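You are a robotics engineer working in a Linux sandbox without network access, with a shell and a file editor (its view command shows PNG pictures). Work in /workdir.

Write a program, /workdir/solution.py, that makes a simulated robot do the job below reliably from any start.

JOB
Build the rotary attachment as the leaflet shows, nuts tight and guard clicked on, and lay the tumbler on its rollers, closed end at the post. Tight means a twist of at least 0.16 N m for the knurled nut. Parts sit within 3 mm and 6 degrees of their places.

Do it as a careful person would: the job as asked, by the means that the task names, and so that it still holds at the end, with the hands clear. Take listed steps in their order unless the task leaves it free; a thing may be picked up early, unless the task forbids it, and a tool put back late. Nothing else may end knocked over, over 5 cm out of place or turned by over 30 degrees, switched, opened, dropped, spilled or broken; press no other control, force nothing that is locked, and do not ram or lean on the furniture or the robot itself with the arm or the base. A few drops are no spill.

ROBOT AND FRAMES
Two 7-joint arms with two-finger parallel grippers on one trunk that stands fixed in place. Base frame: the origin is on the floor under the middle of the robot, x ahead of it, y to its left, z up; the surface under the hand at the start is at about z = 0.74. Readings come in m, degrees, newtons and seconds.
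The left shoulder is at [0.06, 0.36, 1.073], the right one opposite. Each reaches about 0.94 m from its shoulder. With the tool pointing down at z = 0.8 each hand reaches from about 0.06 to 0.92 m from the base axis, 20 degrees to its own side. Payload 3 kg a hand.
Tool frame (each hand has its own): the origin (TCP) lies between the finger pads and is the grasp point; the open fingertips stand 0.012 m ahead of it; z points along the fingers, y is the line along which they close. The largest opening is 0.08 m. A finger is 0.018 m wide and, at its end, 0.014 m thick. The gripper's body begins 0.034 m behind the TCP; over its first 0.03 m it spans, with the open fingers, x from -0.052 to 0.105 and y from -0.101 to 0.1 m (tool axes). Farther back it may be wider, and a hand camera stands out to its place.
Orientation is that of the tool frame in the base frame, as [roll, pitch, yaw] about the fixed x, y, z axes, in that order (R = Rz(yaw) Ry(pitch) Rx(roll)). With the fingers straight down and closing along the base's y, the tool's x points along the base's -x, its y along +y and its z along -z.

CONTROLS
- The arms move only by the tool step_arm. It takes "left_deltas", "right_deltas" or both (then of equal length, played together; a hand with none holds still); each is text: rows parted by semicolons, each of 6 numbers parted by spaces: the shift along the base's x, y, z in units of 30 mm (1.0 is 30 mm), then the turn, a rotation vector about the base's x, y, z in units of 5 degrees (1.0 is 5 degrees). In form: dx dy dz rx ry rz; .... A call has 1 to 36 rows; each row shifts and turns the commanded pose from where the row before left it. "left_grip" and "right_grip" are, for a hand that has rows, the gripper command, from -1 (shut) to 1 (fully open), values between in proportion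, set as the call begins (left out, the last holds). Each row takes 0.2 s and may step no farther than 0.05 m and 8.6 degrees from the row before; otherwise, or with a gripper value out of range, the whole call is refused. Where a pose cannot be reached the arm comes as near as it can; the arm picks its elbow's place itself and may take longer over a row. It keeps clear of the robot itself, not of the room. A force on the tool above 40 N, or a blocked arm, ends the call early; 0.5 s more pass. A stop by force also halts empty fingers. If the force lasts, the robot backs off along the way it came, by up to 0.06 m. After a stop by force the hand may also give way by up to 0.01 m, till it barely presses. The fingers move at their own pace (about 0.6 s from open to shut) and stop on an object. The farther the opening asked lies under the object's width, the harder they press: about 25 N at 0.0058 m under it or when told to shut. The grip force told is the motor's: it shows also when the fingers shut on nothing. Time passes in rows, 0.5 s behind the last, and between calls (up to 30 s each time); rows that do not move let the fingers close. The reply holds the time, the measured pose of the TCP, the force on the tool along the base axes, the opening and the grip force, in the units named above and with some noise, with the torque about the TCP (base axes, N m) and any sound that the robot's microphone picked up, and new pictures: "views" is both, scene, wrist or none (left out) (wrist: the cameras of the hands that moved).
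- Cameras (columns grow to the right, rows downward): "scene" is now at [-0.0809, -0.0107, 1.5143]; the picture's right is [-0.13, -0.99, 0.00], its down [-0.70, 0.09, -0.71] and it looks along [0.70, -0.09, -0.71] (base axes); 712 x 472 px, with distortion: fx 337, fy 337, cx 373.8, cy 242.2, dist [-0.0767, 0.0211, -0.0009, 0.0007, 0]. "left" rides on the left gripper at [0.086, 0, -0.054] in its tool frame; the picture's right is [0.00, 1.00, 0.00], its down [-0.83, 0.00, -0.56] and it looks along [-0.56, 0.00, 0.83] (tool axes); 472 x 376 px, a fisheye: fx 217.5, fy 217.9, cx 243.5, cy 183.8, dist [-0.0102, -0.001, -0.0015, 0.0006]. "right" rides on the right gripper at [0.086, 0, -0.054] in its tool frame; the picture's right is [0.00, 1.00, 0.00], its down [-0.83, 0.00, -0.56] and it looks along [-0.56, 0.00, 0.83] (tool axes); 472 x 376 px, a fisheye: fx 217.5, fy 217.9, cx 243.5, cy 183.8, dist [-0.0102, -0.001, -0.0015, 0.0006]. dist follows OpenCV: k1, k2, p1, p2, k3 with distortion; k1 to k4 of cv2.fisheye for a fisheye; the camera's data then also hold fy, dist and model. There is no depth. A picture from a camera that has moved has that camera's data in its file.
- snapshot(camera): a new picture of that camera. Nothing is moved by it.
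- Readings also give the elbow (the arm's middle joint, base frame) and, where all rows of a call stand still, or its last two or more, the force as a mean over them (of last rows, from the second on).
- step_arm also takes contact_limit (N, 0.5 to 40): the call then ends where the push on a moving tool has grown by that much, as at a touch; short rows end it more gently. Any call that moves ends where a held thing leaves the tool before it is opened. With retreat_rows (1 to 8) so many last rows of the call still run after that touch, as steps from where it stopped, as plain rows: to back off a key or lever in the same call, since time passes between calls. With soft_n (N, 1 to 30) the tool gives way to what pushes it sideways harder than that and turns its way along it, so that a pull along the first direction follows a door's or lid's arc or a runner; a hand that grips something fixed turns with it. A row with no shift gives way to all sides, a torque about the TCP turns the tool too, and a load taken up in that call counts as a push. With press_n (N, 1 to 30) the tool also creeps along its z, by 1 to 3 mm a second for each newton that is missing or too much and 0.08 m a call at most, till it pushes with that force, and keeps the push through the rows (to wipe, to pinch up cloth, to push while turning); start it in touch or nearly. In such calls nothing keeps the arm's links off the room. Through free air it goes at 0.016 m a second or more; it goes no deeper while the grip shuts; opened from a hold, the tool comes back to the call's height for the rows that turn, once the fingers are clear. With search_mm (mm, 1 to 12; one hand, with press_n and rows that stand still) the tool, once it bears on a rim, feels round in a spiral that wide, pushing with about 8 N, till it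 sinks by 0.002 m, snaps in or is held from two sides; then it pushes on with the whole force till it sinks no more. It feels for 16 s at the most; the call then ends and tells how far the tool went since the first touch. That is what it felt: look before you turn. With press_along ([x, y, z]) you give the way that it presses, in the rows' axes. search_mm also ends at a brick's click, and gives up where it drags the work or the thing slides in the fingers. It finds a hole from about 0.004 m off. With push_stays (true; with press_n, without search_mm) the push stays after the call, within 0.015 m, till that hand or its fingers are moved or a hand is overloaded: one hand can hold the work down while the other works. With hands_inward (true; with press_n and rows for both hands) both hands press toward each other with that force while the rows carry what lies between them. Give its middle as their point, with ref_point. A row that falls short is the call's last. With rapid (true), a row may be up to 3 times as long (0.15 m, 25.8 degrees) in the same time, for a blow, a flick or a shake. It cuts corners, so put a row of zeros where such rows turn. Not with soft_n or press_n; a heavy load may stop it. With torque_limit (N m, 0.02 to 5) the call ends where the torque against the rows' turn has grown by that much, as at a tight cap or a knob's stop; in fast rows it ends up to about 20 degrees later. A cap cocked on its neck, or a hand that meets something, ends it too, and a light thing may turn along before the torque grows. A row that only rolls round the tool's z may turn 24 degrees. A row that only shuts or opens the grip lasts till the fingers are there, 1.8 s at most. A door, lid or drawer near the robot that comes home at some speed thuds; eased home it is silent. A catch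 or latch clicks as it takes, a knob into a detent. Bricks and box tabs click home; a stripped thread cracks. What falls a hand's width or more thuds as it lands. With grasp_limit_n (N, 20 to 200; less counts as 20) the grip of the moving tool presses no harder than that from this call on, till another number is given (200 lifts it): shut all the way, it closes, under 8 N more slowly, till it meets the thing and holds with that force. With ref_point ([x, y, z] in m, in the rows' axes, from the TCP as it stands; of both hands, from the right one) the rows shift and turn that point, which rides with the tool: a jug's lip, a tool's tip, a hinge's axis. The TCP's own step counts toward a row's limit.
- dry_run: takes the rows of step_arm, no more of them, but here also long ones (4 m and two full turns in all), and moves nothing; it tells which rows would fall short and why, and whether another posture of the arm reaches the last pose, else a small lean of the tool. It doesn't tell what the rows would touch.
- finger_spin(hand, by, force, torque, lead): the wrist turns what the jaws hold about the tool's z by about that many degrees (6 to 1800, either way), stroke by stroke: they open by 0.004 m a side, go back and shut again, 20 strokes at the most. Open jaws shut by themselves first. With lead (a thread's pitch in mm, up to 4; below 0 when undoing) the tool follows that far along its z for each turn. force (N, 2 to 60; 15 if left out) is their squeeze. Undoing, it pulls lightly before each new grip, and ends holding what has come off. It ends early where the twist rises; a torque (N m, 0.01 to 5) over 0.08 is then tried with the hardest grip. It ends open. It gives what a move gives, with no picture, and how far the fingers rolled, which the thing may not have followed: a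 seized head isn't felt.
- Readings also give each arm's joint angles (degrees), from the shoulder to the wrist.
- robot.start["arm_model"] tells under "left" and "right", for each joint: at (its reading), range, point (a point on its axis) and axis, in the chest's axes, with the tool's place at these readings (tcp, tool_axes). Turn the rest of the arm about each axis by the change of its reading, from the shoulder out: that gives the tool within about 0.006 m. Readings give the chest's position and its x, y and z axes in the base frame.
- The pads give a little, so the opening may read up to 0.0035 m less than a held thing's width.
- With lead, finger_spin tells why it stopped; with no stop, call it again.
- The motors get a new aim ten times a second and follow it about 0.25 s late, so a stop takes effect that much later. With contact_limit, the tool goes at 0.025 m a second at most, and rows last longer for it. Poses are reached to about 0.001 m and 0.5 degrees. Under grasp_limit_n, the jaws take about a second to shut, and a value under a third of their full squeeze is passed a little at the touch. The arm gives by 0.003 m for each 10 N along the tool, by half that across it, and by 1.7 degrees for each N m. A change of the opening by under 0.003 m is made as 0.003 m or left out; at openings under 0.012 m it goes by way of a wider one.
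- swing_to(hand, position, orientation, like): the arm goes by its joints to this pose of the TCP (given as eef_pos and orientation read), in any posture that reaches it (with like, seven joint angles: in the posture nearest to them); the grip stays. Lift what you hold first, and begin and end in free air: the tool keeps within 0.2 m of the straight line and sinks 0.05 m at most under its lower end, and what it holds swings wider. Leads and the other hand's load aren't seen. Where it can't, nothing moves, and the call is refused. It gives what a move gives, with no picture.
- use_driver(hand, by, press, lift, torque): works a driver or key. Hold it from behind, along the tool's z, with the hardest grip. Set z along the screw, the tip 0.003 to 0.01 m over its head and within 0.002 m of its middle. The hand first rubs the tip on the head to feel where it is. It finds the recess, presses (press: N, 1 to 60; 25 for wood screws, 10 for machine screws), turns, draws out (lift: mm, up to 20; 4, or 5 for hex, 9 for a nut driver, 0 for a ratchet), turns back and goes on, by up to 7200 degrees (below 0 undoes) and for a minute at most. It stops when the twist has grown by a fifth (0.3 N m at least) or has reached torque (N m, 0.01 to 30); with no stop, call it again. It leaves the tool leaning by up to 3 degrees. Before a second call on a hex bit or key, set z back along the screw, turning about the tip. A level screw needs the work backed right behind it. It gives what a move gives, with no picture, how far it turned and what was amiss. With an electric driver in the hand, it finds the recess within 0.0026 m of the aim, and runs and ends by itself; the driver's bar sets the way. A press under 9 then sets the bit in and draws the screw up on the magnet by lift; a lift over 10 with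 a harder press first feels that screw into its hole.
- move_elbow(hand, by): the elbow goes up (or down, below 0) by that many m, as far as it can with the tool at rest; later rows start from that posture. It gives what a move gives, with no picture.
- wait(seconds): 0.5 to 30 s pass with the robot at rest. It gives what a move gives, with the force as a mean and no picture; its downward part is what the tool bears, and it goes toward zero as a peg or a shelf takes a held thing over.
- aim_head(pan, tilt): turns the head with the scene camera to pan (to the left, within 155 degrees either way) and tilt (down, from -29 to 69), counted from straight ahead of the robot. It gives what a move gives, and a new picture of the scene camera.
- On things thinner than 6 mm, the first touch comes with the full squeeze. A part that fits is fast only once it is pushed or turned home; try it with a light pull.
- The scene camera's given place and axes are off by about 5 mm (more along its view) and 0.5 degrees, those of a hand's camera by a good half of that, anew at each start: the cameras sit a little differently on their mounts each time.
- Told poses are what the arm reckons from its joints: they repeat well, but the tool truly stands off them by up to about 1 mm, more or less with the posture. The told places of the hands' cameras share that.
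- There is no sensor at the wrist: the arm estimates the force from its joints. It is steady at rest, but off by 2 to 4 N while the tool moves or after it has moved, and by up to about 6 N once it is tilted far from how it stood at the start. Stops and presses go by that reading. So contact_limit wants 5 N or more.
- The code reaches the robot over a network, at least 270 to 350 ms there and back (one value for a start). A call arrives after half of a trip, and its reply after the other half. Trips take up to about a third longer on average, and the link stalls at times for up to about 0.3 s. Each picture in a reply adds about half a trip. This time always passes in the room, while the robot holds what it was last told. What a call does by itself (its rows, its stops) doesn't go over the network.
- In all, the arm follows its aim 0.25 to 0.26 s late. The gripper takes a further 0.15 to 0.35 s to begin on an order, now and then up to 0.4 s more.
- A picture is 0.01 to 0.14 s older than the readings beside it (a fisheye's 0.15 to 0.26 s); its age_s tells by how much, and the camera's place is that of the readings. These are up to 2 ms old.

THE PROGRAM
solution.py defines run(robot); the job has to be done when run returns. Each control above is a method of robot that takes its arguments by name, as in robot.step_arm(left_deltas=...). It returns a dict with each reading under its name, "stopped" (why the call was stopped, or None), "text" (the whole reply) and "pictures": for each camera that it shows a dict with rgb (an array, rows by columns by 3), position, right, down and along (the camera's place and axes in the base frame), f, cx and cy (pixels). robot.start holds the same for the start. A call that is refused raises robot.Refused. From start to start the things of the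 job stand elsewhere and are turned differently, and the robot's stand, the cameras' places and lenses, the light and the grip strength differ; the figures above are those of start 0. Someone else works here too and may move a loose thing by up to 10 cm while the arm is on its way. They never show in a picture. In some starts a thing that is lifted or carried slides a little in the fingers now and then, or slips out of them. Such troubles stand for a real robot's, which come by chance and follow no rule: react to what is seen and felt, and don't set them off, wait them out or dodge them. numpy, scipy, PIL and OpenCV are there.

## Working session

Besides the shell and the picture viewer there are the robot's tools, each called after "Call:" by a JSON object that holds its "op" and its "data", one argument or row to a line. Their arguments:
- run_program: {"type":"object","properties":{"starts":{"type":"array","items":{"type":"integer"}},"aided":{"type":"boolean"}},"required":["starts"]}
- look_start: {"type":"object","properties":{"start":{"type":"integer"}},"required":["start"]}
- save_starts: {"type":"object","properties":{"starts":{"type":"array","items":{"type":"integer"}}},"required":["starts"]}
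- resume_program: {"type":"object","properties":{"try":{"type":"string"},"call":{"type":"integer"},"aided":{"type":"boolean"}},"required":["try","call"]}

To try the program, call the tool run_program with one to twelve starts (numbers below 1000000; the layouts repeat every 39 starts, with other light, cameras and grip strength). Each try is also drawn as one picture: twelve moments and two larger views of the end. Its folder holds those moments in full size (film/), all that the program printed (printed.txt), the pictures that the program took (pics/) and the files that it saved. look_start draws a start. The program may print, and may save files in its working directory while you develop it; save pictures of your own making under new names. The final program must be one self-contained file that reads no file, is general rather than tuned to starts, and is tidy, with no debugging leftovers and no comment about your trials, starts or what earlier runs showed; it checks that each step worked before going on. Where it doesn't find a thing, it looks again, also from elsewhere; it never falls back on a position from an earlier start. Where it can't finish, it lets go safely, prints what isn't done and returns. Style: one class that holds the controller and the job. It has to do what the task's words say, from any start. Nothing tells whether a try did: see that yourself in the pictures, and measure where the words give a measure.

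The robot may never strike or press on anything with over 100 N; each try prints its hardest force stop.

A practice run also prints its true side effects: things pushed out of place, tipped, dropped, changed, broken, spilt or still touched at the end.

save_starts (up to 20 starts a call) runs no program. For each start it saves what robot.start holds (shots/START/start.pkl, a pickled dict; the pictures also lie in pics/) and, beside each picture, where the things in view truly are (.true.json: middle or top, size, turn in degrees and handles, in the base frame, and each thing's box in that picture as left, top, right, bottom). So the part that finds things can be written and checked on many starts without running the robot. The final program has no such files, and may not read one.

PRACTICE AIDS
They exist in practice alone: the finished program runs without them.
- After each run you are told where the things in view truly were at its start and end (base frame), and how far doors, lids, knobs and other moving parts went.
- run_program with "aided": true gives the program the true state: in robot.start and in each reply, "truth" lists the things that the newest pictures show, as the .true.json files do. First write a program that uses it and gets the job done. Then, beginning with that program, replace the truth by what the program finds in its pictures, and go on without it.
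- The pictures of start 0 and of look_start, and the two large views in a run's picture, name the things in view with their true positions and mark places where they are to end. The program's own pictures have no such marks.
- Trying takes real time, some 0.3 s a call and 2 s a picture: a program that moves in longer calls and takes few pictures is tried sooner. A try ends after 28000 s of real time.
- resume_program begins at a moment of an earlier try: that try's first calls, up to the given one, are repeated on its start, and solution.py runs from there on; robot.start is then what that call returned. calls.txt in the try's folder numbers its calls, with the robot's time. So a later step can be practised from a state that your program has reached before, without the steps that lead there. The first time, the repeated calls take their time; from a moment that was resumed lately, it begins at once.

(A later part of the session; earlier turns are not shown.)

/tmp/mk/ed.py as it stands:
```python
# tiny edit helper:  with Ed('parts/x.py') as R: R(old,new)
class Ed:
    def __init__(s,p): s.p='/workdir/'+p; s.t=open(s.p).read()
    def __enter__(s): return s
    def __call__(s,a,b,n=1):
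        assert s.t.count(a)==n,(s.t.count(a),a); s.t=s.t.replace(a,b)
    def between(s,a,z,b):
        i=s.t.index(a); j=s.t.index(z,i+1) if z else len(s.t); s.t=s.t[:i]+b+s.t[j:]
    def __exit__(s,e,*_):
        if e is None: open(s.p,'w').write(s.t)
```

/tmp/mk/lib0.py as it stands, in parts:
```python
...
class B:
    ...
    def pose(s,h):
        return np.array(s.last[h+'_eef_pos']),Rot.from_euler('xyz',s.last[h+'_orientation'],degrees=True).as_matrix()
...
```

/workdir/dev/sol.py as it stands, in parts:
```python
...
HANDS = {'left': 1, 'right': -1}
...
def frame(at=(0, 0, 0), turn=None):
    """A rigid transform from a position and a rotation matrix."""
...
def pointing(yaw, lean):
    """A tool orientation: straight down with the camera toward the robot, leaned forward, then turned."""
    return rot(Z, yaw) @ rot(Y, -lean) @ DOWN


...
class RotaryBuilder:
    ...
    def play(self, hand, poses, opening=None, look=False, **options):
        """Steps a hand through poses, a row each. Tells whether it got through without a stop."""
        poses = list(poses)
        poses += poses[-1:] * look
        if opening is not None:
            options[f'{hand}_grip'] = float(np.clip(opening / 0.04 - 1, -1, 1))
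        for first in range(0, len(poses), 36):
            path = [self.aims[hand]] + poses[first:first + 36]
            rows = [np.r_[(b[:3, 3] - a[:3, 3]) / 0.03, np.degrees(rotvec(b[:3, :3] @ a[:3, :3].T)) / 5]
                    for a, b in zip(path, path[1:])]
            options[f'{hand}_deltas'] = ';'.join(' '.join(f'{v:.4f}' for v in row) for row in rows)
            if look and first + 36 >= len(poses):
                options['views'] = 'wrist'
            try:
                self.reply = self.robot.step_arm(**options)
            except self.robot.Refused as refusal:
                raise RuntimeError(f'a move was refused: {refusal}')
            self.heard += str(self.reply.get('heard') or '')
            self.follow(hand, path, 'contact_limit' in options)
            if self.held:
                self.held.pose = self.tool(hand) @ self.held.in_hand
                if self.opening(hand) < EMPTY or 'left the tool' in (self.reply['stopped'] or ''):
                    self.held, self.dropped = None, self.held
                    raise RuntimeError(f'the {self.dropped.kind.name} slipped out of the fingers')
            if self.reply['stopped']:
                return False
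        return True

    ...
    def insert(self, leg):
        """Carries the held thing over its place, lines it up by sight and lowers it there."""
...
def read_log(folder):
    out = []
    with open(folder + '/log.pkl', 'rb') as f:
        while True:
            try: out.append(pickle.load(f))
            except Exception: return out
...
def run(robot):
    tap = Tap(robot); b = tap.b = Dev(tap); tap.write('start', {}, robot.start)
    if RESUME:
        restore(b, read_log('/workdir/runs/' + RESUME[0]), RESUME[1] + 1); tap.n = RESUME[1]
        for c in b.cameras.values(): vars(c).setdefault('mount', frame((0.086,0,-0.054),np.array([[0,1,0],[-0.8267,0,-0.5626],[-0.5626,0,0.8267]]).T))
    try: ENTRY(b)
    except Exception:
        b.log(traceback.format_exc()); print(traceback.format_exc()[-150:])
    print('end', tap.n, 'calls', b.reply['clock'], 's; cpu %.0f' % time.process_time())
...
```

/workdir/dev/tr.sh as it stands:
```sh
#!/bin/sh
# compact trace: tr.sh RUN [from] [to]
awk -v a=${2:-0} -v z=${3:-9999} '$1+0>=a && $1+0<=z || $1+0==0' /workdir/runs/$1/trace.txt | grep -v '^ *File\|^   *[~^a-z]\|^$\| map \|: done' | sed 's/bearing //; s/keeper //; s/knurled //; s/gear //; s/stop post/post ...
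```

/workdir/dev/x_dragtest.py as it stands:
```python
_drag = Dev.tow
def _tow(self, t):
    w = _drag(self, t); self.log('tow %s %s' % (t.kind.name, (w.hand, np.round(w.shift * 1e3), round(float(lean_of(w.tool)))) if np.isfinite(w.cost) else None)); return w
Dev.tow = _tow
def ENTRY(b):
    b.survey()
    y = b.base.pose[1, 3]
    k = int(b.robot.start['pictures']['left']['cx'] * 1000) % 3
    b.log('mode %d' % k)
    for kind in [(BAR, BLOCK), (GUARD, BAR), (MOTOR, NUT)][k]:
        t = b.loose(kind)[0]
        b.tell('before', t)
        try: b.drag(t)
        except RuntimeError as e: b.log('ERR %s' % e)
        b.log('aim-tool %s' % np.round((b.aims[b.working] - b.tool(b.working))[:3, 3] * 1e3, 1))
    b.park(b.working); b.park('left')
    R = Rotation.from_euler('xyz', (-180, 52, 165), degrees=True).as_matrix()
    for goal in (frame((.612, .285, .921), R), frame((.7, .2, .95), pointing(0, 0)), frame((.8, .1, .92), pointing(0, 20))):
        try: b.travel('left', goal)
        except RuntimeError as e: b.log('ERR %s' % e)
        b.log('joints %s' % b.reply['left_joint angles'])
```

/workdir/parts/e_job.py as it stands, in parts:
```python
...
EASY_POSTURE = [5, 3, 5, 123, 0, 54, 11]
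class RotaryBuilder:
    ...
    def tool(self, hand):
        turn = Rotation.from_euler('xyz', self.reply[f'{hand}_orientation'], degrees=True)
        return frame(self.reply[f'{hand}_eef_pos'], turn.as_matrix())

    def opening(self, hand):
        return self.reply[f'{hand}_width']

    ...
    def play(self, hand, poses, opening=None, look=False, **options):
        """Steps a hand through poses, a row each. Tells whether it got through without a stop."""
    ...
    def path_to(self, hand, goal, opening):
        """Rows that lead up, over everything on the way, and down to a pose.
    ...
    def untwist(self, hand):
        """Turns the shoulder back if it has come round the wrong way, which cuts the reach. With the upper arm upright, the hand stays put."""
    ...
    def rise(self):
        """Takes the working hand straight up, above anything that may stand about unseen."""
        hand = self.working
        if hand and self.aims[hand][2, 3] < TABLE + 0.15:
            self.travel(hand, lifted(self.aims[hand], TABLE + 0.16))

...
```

```bash
cd /workdir/dev && cat > z4.py <<'EOF'
import sys; from sol import *
run=sys.argv[1]; L=read_log('/workdir/runs/'+run); a,z=int(sys.argv[2]),int(sys.argv[3])
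for e in L:
    if a<=e['n']<=z:
        r=e['reply']; print(e['n'],e['name'],r['left_joint angles'],r['left_elbow'],r['stopped'], r['text'][:260].replace('\n',' | ') if e['name']!='step_arm' else '')
EOF
python z4.py 024_start161 37 50; python z4.py 024_start162 35 50; python - <<'EOF'
from sol import *
L=read_log('/workdir/runs/024_start161')
print(L[28]['reply']['text'][:900])
print(L[0]['reply']['arm_model']['left'])
EOF
```

```text
37 step_arm [8.1, -27.7, -22.8, 155.9, -13.2, 50.7, -3.8] [-0.0139, 0.403, 1.3881] None 
38 step_arm [-90.9, -43.4, 103.3, 138.4, 139.3, 36.6, -109.0] [0.1439, 0.13, 1.2888] None 
39 move_elbow [-148.5, -12.1, 158.2, 131.5, 155.9, 16.2, -156.2] [0.1961, 0.3131, 1.3659] None clock: 144.9 | left_eef_pos: [0.6122, 0.2852, 0.9203] | left_orientation: [-179.9, 51.9, 165.2] | left_contact_force: [-1.6, -4.5, -1.5] | left_wrist_torque: [0.04, -0.3, 0.38] | left_width: 0.08 | left_gripper_force: 0.0 | left_joint angles: [-148.5, -12.1, 158.2, 131.5, 1
40 step_arm [-148.5, -12.1, 158.1, 131.5, 155.8, 16.2, -156.0] [0.1959, 0.3121, 1.366] None 
41 step_arm [-129.2, -1.3, 139.7, 123.6, 1.3, 55.4, 9.9] [0.1461, 0.339, 1.3872] None 
42 move_elbow [-129.2, -1.4, 139.7, 123.6, 1.3, 55.4, 9.8] [0.1461, 0.339, 1.3872] None clock: 150.9 | left_eef_pos: [0.5895, 0.2604, 1.0299] | left_orientation: [-179.8, -0.1, -179.8] | left_contact_force: [0.0, -0.2, -0.1] | left_wrist_torque: [0.29, -0.16, -0.16] | left_width: 0.08 | left_gripper_force: 0.1 | left_joint angles: [-129.2, -1.4, 139.7, 123.6, 
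43 swing_to [-154.2, -1.2, 164.8, 123.5, 0.5, 55.4, 10.5] [0.1471, 0.3422, 1.3871] None clock: 155.7 | left_eef_pos: [0.5895, 0.26, 1.0298] | left_orientation: [-179.9, -0.1, -179.8] | left_contact_force: [-0.5, -0.3, 1.3] | left_wrist_torque: [0.16, 0.04, 0.02] | left_width: 0.08 | left_gripper_force: 0.1 | left_joint angles: [-154.2, -1.2, 164.8, 123.5, 0.5,
44 step_arm [-133.2, -32.4, 141.9, 99.3, 23.4, 56.6, -0.5] [0.251, 0.2319, 1.305] None 
45 move_elbow [-137.6, -30.6, 147.2, 99.6, 19.5, 55.6, 1.9] [0.253, 0.2441, 1.3099] None clock: 158.9 | left_eef_pos: [0.7005, 0.2005, 0.9499] | left_orientation: [180.0, 0.0, 179.8] | left_contact_force: [-1.5, -0.4, 0.5] | left_wrist_torque: [0.27, -0.37, -0.08] | left_width: 0.08 | left_gripper_force: 0.0 | left_joint angles: [-137.6, -30.6, 147.2, 99.6, 19.
46 step_arm [-137.6, -30.6, 147.2, 99.6, 19.5, 55.6, 1.9] [0.253, 0.2441, 1.3099] None 
47 step_arm [-115.4, -2.0, 125.7, 123.5, 2.0, 55.2, 9.0] [0.1461, 0.3351, 1.3872] None 
48 move_elbow [-115.4, -2.2, 125.8, 123.4, 2.1, 55.4, 8.9] [0.1461, 0.334, 1.3869] None clock: 163.1 | left_eef_pos: [0.5905, 0.2598, 1.0297] | left_orientation: [-180.0, 0.0, 179.8] | left_contact_force: [0.2, 1.6, 0.5] | left_wrist_torque: [-0.07, -0.13, 0.1] | left_width: 0.08 | left_gripper_force: 0.1 | left_joint angles: [-115.4, -2.2, 125.8, 123.4, 2.1, 
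49 swing_to [-4.0, 1.1, 14.8, 123.5, -0.4, 55.3, 10.8] [0.1469, 0.345, 1.3871] None clock: 167.8 | left_eef_pos: [0.5904, 0.26, 1.0301] | left_orientation: [-180.0, 0.1, 179.9] | left_contact_force: [-1.4, 0.5, 1.5] | left_wrist_torque: [-0.12, -0.18, -0.04] | left_width: 0.08 | left_gripper_force: 0.2 | left_joint angles: [-4.0, 1.1, 14.8, 123.5, -0.4, 55
50 step_arm [13.1, 43.7, 9.0, 82.1, -21.0, 37.6, 33.7] [0.3271, 0.284, 1.2447] None 
35 step_arm [7.0, -27.5, -21.6, 156.0, -12.9, 50.3, -4.0] [-0.013, 0.4001, 1.3889] None 
36 step_arm [-90.6, -43.6, 103.0, 138.6, 139.3, 36.9, -109.1] [0.1429, 0.129, 1.289] None 
37 move_elbow [-142.6, -12.4, 152.3, 131.9, 155.0, 17.0, -154.4] [0.1941, 0.3059, 1.3661] None clock: 148.5 | left_eef_pos: [0.6119, 0.2856, 0.9212] | left_orientation: [179.8, 52.3, 164.9] | left_contact_force: [-0.1, -3.9, -2.1] | left_wrist_torque: [0.27, -0.26, -0.12] | left_width: 0.0799 | left_gripper_force: 0.1 | left_joint angles: [-142.6, -12.4, 152.3, 131.9
38 step_arm [-142.5, -12.4, 152.3, 132.0, 154.9, 17.0, -154.2] [0.1941, 0.3059, 1.3661] None 
39 step_arm [-128.6, -1.4, 139.1, 123.6, 1.3, 55.3, 9.5] [0.146, 0.339, 1.387] None 
40 move_elbow [-128.7, -1.4, 139.1, 123.6, 1.3, 55.3, 9.4] [0.146, 0.339, 1.387] None clock: 154.5 | left_eef_pos: [0.5901, 0.2603, 1.0299] | left_orientation: [-179.9, 0.0, 179.7] | left_contact_force: [1.0, -1.0, -0.8] | left_wrist_torque: [0.08, 0.4, -0.17] | left_width: 0.0799 | left_gripper_force: 0.0 | left_joint angles: [-128.7, -1.4, 139.1, 123.6, 1.
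41 swing_to [-147.6, -1.1, 158.2, 123.7, 0.5, 55.1, 10.4] [0.146, 0.3419, 1.387] None clock: 160.0 | left_eef_pos: [0.5902, 0.2599, 1.03] | left_orientation: [-180.0, 0.2, -179.9] | left_contact_force: [0.1, -0.8, 1.2] | left_wrist_torque: [0.06, 0.29, 0.0] | left_width: 0.0799 | left_gripper_force: 0.1 | left_joint angles: [-147.6, -1.1, 158.2, 123.7, 0.5, 
42 step_arm [-129.9, -33.6, 137.6, 99.2, 26.4, 57.6, -1.9] [0.247, 0.2219, 1.3021] None 
43 move_elbow [-150.2, -27.4, 162.0, 100.1, 10.2, 54.2, 7.8] [0.259, 0.275, 1.3181] None clock: 164.4 | left_eef_pos: [0.6999, 0.2007, 0.9517] | left_orientation: [-179.9, 0.0, -179.9] | left_contact_force: [-0.8, -0.8, 0.3] | left_wrist_torque: [-0.12, 0.14, -0.29] | left_width: 0.0799 | left_gripper_force: 0.0 | left_joint angles: [-150.2, -27.4, 162.0, 100.1
44 step_arm [-150.1, -27.5, 161.9, 100.1, 10.3, 54.1, 7.7] [0.2591, 0.275, 1.317] None 
45 step_arm [-125.2, -1.5, 135.6, 123.4, 1.4, 55.5, 9.4] [0.1461, 0.3381, 1.387] None 
46 move_elbow [-125.2, -1.6, 135.6, 123.4, 1.4, 55.6, 9.3] [0.1461, 0.3381, 1.387] None clock: 168.8 | left_eef_pos: [0.59, 0.2602, 1.0304] | left_orientation: [-180.0, -0.2, 179.6] | left_contact_force: [0.6, 0.1, 0.2] | left_wrist_torque: [-0.07, 0.37, -0.16] | left_width: 0.0799 | left_gripper_force: 0.0 | left_joint angles: [-125.2, -1.6, 135.6, 123.4, 1.4
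47 swing_to [-149.0, -1.3, 159.6, 123.4, 0.6, 55.4, 10.4] [0.147, 0.3409, 1.387] None clock: 174.3 | left_eef_pos: [0.5903, 0.2595, 1.0297] | left_orientation: [180.0, -0.1, -179.9] | left_contact_force: [-0.8, 0.7, 1.4] | left_wrist_torque: [-0.19, 0.11, -0.11] | left_width: 0.0799 | left_gripper_force: 0.0 | left_joint angles: [-149.0, -1.3, 159.6, 123.4, 
48 step_arm [-131.2, -50.4, 142.2, 81.9, 31.5, 39.1, 5.0] [0.286, 0.1791, 1.224] None 
49 move_elbow [-140.4, -45.9, 155.1, 82.9, 16.2, 36.1, 12.9] [0.297, 0.2088, 1.2391] None clock: 179.5 | left_eef_pos: [0.8001, 0.1011, 0.922] | left_orientation: [180.0, 20.1, 179.9] | left_contact_force: [-1.0, -0.2, -0.6] | left_wrist_torque: [0.01, 0.11, -0.14] | left_width: 0.0799 | left_gripper_force: 0.1 | left_joint angles: [-140.4, -45.9, 155.1, 82.9, 1
50 step_arm [-140.4, -46.1, 155.1, 82.9, 16.3, 36.0, 12.8] [0.2971, 0.2089, 1.238] None 
clock: 112.5
left_eef_pos: [0.4194, 0.4499, 0.9997]
left_orientation: [-179.9, 0.1, -179.7]
left_contact_force: [-0.9, -0.6, 2.7]
left_wrist_torque: [0.21, -0.08, 0.08]
left_width: 0.08
left_gripper_force: 0.1
left_joint angles: [-2.2, -26.3, -12.3, 156.3, -6.9, 49.7, -8.4]
left_elbow: [-0.0089, 0.3751, 1.3921]
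right_eef_pos: [0.5328, 0.1134, 0.7672]
right_orientation: [179.9, -0.1, -90.0]
right_contact_force: [-1.6, -2.5, 5.5]
right_wrist_torque: [0.31, -0.22, 0.05]
right_width: 0.0
right_gripper_force: 0.1
right_joint angles: [42.7, 46.2, 2.5, 97.0, -3.0, 37.0, -43.1]
right_elbow: [0.2671, -0.164, 1.2319]
right joints allow a turn about the tool's z of: [190.0, -190.0]
chest position: [0.0, -0.0, 1.0729]
chest axes: [[1.0, 0.0, 0.0], [0.0, 1.0, 0.0], [0.0, 0.0, 1.0]]
head pan, tilt: [7.2, 44.1]
stops so far: 1, the hardest at 40 N
stopped in row 8 (right hand): the force on the tool pa
{'at': [-1.35, -11.72, 0.78, 135.05, 0.15, 56.71, -0.66], 'range': [[-164.0, 164.0], [-99.0, 99.0], [-164.0, 164.0], [6.0, 174.0], [-164.0, 164.0], [-33.0, 179.0], [-209.0, 119.0]], 'point': [[0.06, 0.36, 0.0], [0.06, 0.36, 0.0], [-0.0042, 0.3585, 0.3094], [0.0766, 0.3593, 0.3262], [0.4427, 0.3634, 0.1841], [0.4427, 0.3634, 0.1841], [0.5307, 0.3645, 0.077]], 'axis': [[0.0, 0.0, -1.0], [-0.0236, 0.9997, 0.0], [0.2031, 0.0048, -0.9791], [-0.0103, 0.9999, 0.0028], [-0.8354, -0.0101, 0.5495], [-0.0117, 0.9999, 0.0005], [0.0007, -0.0005, 1.0]], 'slides': [False, False, False, False, False, False, False], 'tcp': [0.5306, 0.3646, -0.023], 'tool_axes': [[-1.0, -0.0003, 0.0007], [-0.0003, 1.0, 0.0005], [-0.0007, 0.0005, -1.0]]}
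```

```bash
cd /workdir && cat > /tmp/e1.py <<'EOF'
import sys; sys.path.insert(0,'dev')
from ed import Ed
with Ed('parts/e_job.py') as R:
    R.between("    def untwist(", "    def rise(", '''    def untwist(self, hand):
        """Turns the shoulder back if it has come round the wrong way, which cuts the reach: the elbow swings from ahead to behind."""
        side = 0.3 * HANDS[hand]
        self.play(hand, self.path_to(hand, frame((0.67, side, 1.05), pointing(0, 0)), self.opening(hand)))
        with contextlib.suppress(self.robot.Refused):
            self.reply = self.robot.swing_to(hand=hand, position=[0.5, side, 1.05], orientation=[180, 0, 180], like=EASY_POSTURE)
            self.aims[hand] = self.tool(hand)

''')
    R("EASY_POSTURE = [5, 3, 5, 123, 0, 54, 11]", "EASY_POSTURE = [0, -15, 0, 138, 0, 57, 0]")
with Ed('dev/x_dragtest.py') as R:
    R("k = int(b.robot.start['pictures']['left']['cx'] * 1000) % 3", "k = int(b.base.pose[0, 3] > .77)")
EOF
python /tmp/e1.py; ./build.sh go "$(cat dev/x_dragtest.py)"
```

```text
(no output)
```

Call:
{"op": "run_program", "data": {
  "starts": [160,161,162,169],
  "aided": true
}}

```text
start 160: the program ran to its end; ended at 184 s after 55 calls; force stops 1, the hardest at 40 N; side effects: none; picture: runs/025_start160/film.png
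truly, at the start (base frame, m): rotary base middle [0.788, 0.111, 0.776], turned -97.0 degrees; bearing block middle [0.605, 0.348, 0.757], turned 14.0 degrees; bearing block middle [0.654, 0.298, 0.757], turned -163.0 degrees; bearing block middle [0.581, 0.076, 0.757], turned 68.0 degrees; bearing block middle [0.596, 0.263, 0.757], turned 126.0 degrees; stepper motor middle [0.903, 0.406, 0.763], turned -15.0 degrees; drive roller middle [0.732, -0.201, 0.763], turned -90.0 degrees; drive roller middle [0.732, -0.259, 0.763], turned -90.0 degrees; keeper bar middle [0.644, 0.198, 0.758], turned -76.0 degrees; keeper bar middle [0.645, 0.15, 0.758], turned -90.0 degrees; stop post middle [0.645, -0.01, 0.793], turned 0.0 degrees; steel tumbler middle [0.731, -0.088, 0.796], turned 1.0 degrees; knurled nut middle [0.672, 0.094, 0.752], turned 160.0 degrees; knurled nut middle [0.629, 0.041, 0.752], turned -1.0 degrees; gear guard middle [0.659, -0.108, 0.767], turned -166.0 degrees; swab tube middle [0.635, -0.42, 0.786], turned -90.0 degrees
truly, at the end (base frame, m): rotary base middle [0.788, 0.111, 0.776], turned -97.0 degrees; bearing block middle [0.605, 0.348, 0.757], turned 14.0 degrees; bearing block middle [0.654, 0.298, 0.757], turned -163.0 degrees; bearing block middle [0.581, 0.076, 0.757], turned 68.0 degrees; bearing block middle [0.596, 0.263, 0.757], turned 126.0 degrees; stepper motor middle [0.903, 0.406, 0.763], turned -15.0 degrees; drive roller middle [0.732, -0.201, 0.763], turned -90.0 degrees; drive roller middle [0.732, -0.259, 0.763], turned -90.0 degrees; keeper bar middle [0.644, 0.199, 0.758], turned -76.0 degrees; keeper bar middle [0.645, 0.15, 0.758], turned -90.0 degrees; stop post middle [0.645, -0.01, 0.793], turned 0.0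 degrees; steel tumbler middle [0.731, -0.088, 0.796], turned 1.0 degrees; knurled nut middle [0.672, 0.094, 0.752], turned 160.0 degrees; knurled nut middle [0.629, 0.041, 0.752], turned -1.0 degrees; gear guard middle [0.641, -0.117, 0.749], turned 14.0 degrees; leaflet middle [0.984, 0.021, 0.873], turned -92.0 degrees
24 the gear guard is not where it was; looking for it
end 55 calls 184.1 s; cpu 20

start 161: the program ran to its end; ended at 134 s after 38 calls; force stops 0; side effects: none; picture: runs/025_start161/film.png
truly, at the start (base frame, m): rotary base middle [0.746, 0.151, 0.776], turned -91.0 degrees; bearing block middle [0.666, 0.353, 0.757], turned 98.0 degrees; bearing block middle [0.593, 0.402, 0.757], turned -50.0 degrees; bearing block middle [0.659, 0.439, 0.757], turned 174.0 degrees; bearing block middle [0.575, 0.334, 0.757], turned -56.0 degrees; stepper motor middle [0.771, 0.393, 0.763], turned 7.0 degrees; drive roller middle [0.682, -0.151, 0.763], turned -90.0 degrees; drive roller middle [0.682, -0.209, 0.763], turned -90.0 degrees; keeper bar middle [0.592, 0.236, 0.758], turned -89.0 degrees; keeper bar middle [0.595, 0.2, 0.758], turned -90.0 degrees; stop post middle [0.595, 0.04, 0.793], turned 0.0 degrees; steel tumbler middle [0.777, -0.054, 0.796], turned 174.0 degrees; knurled nut middle [0.589, 0.12, 0.752], turned 95.0 degrees; knurled nut middle [0.531, 0.103, 0.747], turned 36.0 degrees; gear guard middle [0.657, -0.056, 0.767], turned -61.0 degrees; gripper finger middle [0.595, 0.51, 0.764], turned 8.0 degrees
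truly, at the end (base frame, m): rotary base middle [0.746, 0.151, 0.776], turned -91.0 degrees; bearing block middle [0.666, 0.353, 0.757], turned 98.0 degrees; bearing block middle [0.593, 0.402, 0.757], turned -50.0 degrees; bearing block middle [0.659, 0.439, 0.757], turned 174.0 degrees; bearing block middle [0.555, 0.334, 0.757], turned -56.0 degrees; stepper motor middle [0.771, 0.393, 0.763], turned 7.0 degrees; drive roller middle [0.682, -0.151, 0.763], turned -90.0 degrees; drive roller middle [0.682, -0.209, 0.763], turned -90.0 degrees; keeper bar middle [0.579, 0.247, 0.758], turned -88.0 degrees; keeper bar middle [0.595, 0.2, 0.758], turned -90.0 degrees; stop post middle [0.595, 0.04, 0.793], turned 0.0 degrees; steel tumbler middle [0.777, -0.054, 0.796], turned 174.0 degrees; knurled nut middle [0.589, 0.12, 0.752], turned 95.0 degrees; knurled nut middle [0.531, 0.103, 0.747], turned 36.0 degrees; gear guard middle [0.657, -0.056, 0.767], turned -61.0 degrees; leaflet middle [0.934, 0.023, 0.873], turned -91.0 degrees
end 38 calls 134.2 s; cpu 18

start 162: the program ran to its end; ended at 164 s after 45 calls; force stops 0; side effects: none; picture: runs/025_start162/film.png
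truly, at the start (base frame, m): rotary base middle [0.801, 0.154, 0.776], turned -85.0 degrees; bearing block middle [0.691, 0.451, 0.757], turned 58.0 degrees; bearing block middle [0.669, 0.307, 0.757], turned 118.0 degrees; bearing block middle [0.798, 0.39, 0.757], turned -40.0 degrees; bearing block middle [0.738, 0.411, 0.757], turned -179.0 degrees; stepper motor middle [0.946, 0.365, 0.763], turned -72.0 degrees; drive roller middle [0.732, -0.151, 0.763], turned -90.0 degrees; drive roller middle [0.732, -0.209, 0.763], turned -90.0 degrees; keeper bar middle [0.645, 0.25, 0.758], turned -90.0 degrees; keeper bar middle [0.646, 0.202, 0.758], turned -88.0 degrees; stop post middle [0.645, 0.04, 0.793], turned 0.0 degrees; steel tumbler middle [0.762, -0.068, 0.796], turned -36.0 degrees; knurled nut middle [0.696, 0.074, 0.75], turned 123.0 degrees; knurled nut middle [0.631, 0.095, 0.752], turned -6.0 degrees; gear guard middle [0.635, -0.061, 0.767], turned 143.0 degrees; inspection torch middle [0.715, -0.37, 0.787], turned -90.0 degrees
truly, at the end (base frame, m): rotary base middle [0.801, 0.154, 0.776], turned -85.0 degrees; bearing block middle [0.691, 0.451, 0.757], turned 58.0 degrees; bearing block middle [0.669, 0.307, 0.757], turned 118.0 degrees; bearing block middle [0.798, 0.39, 0.757], turned -40.0 degrees; bearing block middle [0.738, 0.411, 0.757], turned -179.0 degrees; stepper motor middle [0.946, 0.365, 0.763], turned -72.0 degrees; drive roller middle [0.732, -0.151, 0.763], turned -90.0 degrees; drive roller middle [0.732, -0.209, 0.763], turned -90.0 degrees; keeper bar middle [0.627, 0.287, 0.745], turned 84.0 degrees; keeper bar middle [0.646, 0.202, 0.758], turned -88.0 degrees; stop post middle [0.645, 0.04, 0.793], turned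 0.0 degrees; steel tumbler middle [0.762, -0.068, 0.796], turned -36.0 degrees; knurled nut middle [0.696, 0.074, 0.75], turned 123.0 degrees; knurled nut middle [0.631, 0.095, 0.752], turned -6.0 degrees; gear guard middle [0.624, -0.04, 0.767], turned 143.0 degrees; leaflet middle [0.989, 0.095, 0.873], turned -90.0 degrees
31 the keeper bar is not where it was; looking for it
end 45 calls 163.8 s; cpu 22

start 169: the program ran to its end; ended at 144 s after 38 calls; force stops 0; side effects: none; picture: runs/025_start169/film.png
truly, at the start (base frame, m): rotary base middle [0.731, 0.082, 0.776], turned -95.0 degrees; bearing block middle [0.655, 0.313, 0.757], turned 147.0 degrees; bearing block middle [0.814, 0.295, 0.757], turned -179.0 degrees; bearing block middle [0.636, 0.257, 0.757], turned 79.0 degrees; bearing block middle [0.653, 0.371, 0.757], turned -115.0 degrees; stepper motor middle [0.873, 0.378, 0.763], turned 87.0 degrees; drive roller middle [0.682, -0.201, 0.763], turned -90.0 degrees; drive roller middle [0.682, -0.259, 0.763], turned -90.0 degrees; keeper bar middle [0.595, 0.199, 0.758], turned -93.0 degrees; keeper bar middle [0.595, 0.15, 0.758], turned -90.0 degrees; stop post middle [0.595, -0.01, 0.793], turned 0.0 degrees; steel tumbler middle [0.792, -0.118, 0.796], turned 179.0 degrees; knurled nut middle [0.554, 0.025, 0.752], turned 44.0 degrees; knurled nut middle [0.589, 0.113, 0.752], turned 167.0 degrees; gear guard middle [0.575, -0.104, 0.767], turned -142.0 degrees; gripper finger middle [0.595, 0.46, 0.764], turned 8.0 degrees
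truly, at the end (base frame, m): rotary base middle [0.731, 0.082, 0.776], turned -95.0 degrees; bearing block middle [0.655, 0.313, 0.757], turned 147.0 degrees; bearing block middle [0.814, 0.295, 0.757], turned -179.0 degrees; bearing block middle [0.636, 0.257, 0.757], turned 79.0 degrees; bearing block middle [0.572, 0.341, 0.757], turned -116.0 degrees; stepper motor middle [0.873, 0.378, 0.763], turned 87.0 degrees; drive roller middle [0.682, -0.201, 0.763], turned -90.0 degrees; drive roller middle [0.682, -0.259, 0.763], turned -90.0 degrees; keeper bar middle [0.582, 0.231, 0.745], turned -90.0 degrees; keeper bar middle [0.595, 0.15, 0.758], turned -90.0 degrees; stop post middle [0.595, -0.01, 0.793], turned 0.0 degrees; steel tumbler middle [0.792, -0.118, 0.796], turned 179.0 degrees; knurled nut middle [0.554, 0.025, 0.752], turned 44.0 degrees; knurled nut middle [0.589, 0.113, 0.752], turned 167.0 degrees; gear guard middle [0.575, -0.104, 0.767], turned -142.0 degrees; leaflet middle [0.936, 0.032, 0.873], turned -90.0 degrees
end 38 calls 143.9 s; cpu 19
```

```bash
cd /workdir; for s in 160 161 162 169; do echo "== $s"; sh dev/tr.sh 025_start$s; done
```

```text
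== 160
 9 34.4 mode 1
 9 34.4 before guard q0.75 [659 -109 767] err [0.1 -1.4 -0. ] yaw 13.6/-166.0 t 0.0/0
 12 59.0 see2(True moved 1.0 0) guard q0.76 [659 -108 767] err [-0.3 -0.5 -0. ] yaw 13.6/-166.0 t 0.0/0
 12 59.0 tow guard ('left', array([-47., -17., 0.]), 15)
 24 99.6 see2(False moved 0.0 0) guard q0.22 [612 -126 758] err [-29.3 -9. 9. ] yaw 13.6/14.0 t 0.0/90
 24 99.6 * the guard is not where it was; looking for it
 33 124.7 see2(True moved 0.7 0) guard q0.78 [641 -117 749] err [0.2 -0.2 0.5] yaw 172.5/14.0 t 90.0/90
 33 124.7 aim-tool [-0.1 -0.2 0.2]
 33 124.7 before bar q0.85 [644 198 758] err [-0.1 -0.1 0.3] yaw -75.6/-76.0 t 0.0/0
 36 137.0 see2(True moved 0.3 0) bar q0.81 [644 198 758] err [0.1 -0.1 0.1] yaw -75.8/-76.0 t 0.0/0
 36 137.0 tow bar ('left', array([-19., 16., 0.]), 0)
 44 160.2 see2(True moved 6.0 0) bar q0.80 [644 200 758] err [-0.1 0.6 0.1] yaw -75.8/-76.0 t 0.0/0
 44 160.2 aim-tool [-0.3 0.6 -0.1]
 51 174.8 joints [35.0, 12.3, -25.2, 131.7, 155.0, 16.5, -154.6]
 54 182.2 joints [28.9, 27.5, -17.0, 99.8, 9.7, 54.3, 8.2]
 55 184.1 joints [33.6, 44.7, -17.1, 82.6, 7.0, 35.9, 18.0]
== 161
 9 35.3 mode 0
 9 35.3 before bar q0.80 [591 236 758] err [-0.8 -0.3 0.3] yaw 90.8/-89.0 t 0.0/0
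 11 56.4 see2(True moved 0.3 0) bar q0.69 [591 236 758] err [-0.6 -0.3 0.3] yaw 90.8/-89.0 t 0.0/0
 11 56.4 tow bar ('left', array([-19., 16., 0.]), 0)
 19 80.9 see2(True moved 7.2 1) bar q0.72 [578 247 758] err [-0.7 0.4 0.2] yaw 91.9/-88.0 t 0.0/0
 19 80.9 aim-tool [0.3 -0.6 0.7]
 19 80.9 before block q0.66 [574 334 758] err [-1.2 0.5 0.6] yaw 124.7/-56.0 t 0.0/0
 21 90.4 see2(True moved 0.7 2) block q0.59 [574 334 758] err [-0.7 -0.1 0.6] yaw 126.6/-56.0 t 0.0/0
 21 90.4 tow block ('left', array([-25., -0., 0.]), 0)
 29 113.9 see2(True moved 4.8 0) block q0.59 [554 334 758] err [-0.8 -0. 0.6] yaw 126.6/-56.0 t 0.0/0
 29 113.9 aim-tool [0. -0.4 0.6]
 34 124.8 joints [38.6, 12.6, -28.8, 131.8, 154.0, 16.8, -153.2]
 37 132.3 joints [28.6, 27.4, -16.5, 99.9, 9.3, 54.1, 8.3]
 38 134.2 joints [33.3, 44.6, -16.7, 82.7, 6.9, 35.9, 18.4]
== 162
 11 37.4 mode 1
 11 37.4 before guard q0.77 [634 -63 767] err [-0.5 -1.5 -0. ] yaw 143.5/143.0 t 0.0/0
 13 59.5 see2(True moved 2.4 0) guard q0.77 [636 -61 767] err [0.9 0.4 -0. ] yaw 143.4/143.0 t 0.0/0
 13 59.5 tow guard ('left', array([-13., 22., 0.]), 0)
 21 84.4 see2(True moved 0.5 0) guard q0.74 [624 -39 767] err [0.4 0.5 -0. ] yaw 143.2/143.0 t 0.0/0
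 21 84.4 aim-tool [0.6 -0.7 0.4]
 21 84.4 before bar q0.81 [644 250 758] err [-0.5 0.1 0.1] yaw 90.3/-90.0 t 0.0/0
 23 94.4 see2(True moved 0.6 0) bar q0.81 [645 251 758] err [-0.2 0.6 0.1] yaw 90.0/-90.0 t 0.0/0
 23 94.4 tow bar ('left', array([-19., 16., 0.]), 0)
 31 117.9 see2(False moved 0.0 0) bar q0.29 [626 267 758] err [-1.3 -20.3 13.1] yaw 90.0/84.0 t 0.0/180
 31 117.9 * the bar is not where it was; looking for it
 36 139.2 see2(True moved 0.3 1) bar q0.77 [627 287 745] err [-0.1 -0. 0.2] yaw 83.8/84.0 t 0.0/180
 36 139.2 aim-tool [-0.5 -0.4 0.2]
 41 151.4 joints [-115.6, -18.2, 126.4, 133.6, 147.6, 20.8, -139.5]
 44 161.8 joints [5.7, 26.6, 9.4, 100.3, -5.2, 53.5, 17.3]
 45 163.8 joints [16.9, 43.4, 4.1, 82.3, -15.4, 36.6, 30.3]
== 169
 9 33.0 mode 0
 9 33.0 before bar q0.78 [595 199 758] err [0.2 0. 0.2] yaw 87.4/-93.0 t 0.0/0
 11 54.3 see2(True moved 0.2 0) bar q0.75 [595 199 758] err [0.2 -0.2 0.2] yaw 87.0/-93.0 t 0.0/0
 11 54.3 tow bar ('left', array([-25., 43., 0.]), 0)
 19 79.1 see2(True moved 18.1 3) bar q0.71 [582 231 745] err [0.4 -0.2 0.2] yaw 89.7/-90.0 t 0.0/0
 19 79.1 aim-tool [0.1 0. 0.4]
 19 79.1 before block q0.71 [653 372 758] err [0.2 1.1 0.6] yaw -114.5/-115.0 t 0.0/0
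 21 90.6 see2(True moved 0.9 1) block q0.58 [653 371 758] err [-0. 0.2 0.6] yaw -115.3/-115.0 t 0.0/0
 21 90.6 tow block ('left', array([-85., -31., 0.]), 0)
 29 119.6 see2(True moved 3.4 2) block q0.63 [572 342 758] err [0.3 0.6 0.6] yaw -117.1/-116.0 t 0.0/0
 29 119.6 aim-tool [-0.2 -0.1 0.3]
 34 131.6 joints [-119.0, -16.9, 129.8, 133.3, 148.9, 20.0, -142.1]
 37 142.0 joints [6.4, 26.5, 8.7, 100.4, -4.6, 53.4, 16.8]
 38 143.9 joints [17.5, 43.4, 3.3, 82.5, -14.8, 36.5, 30.3]
```

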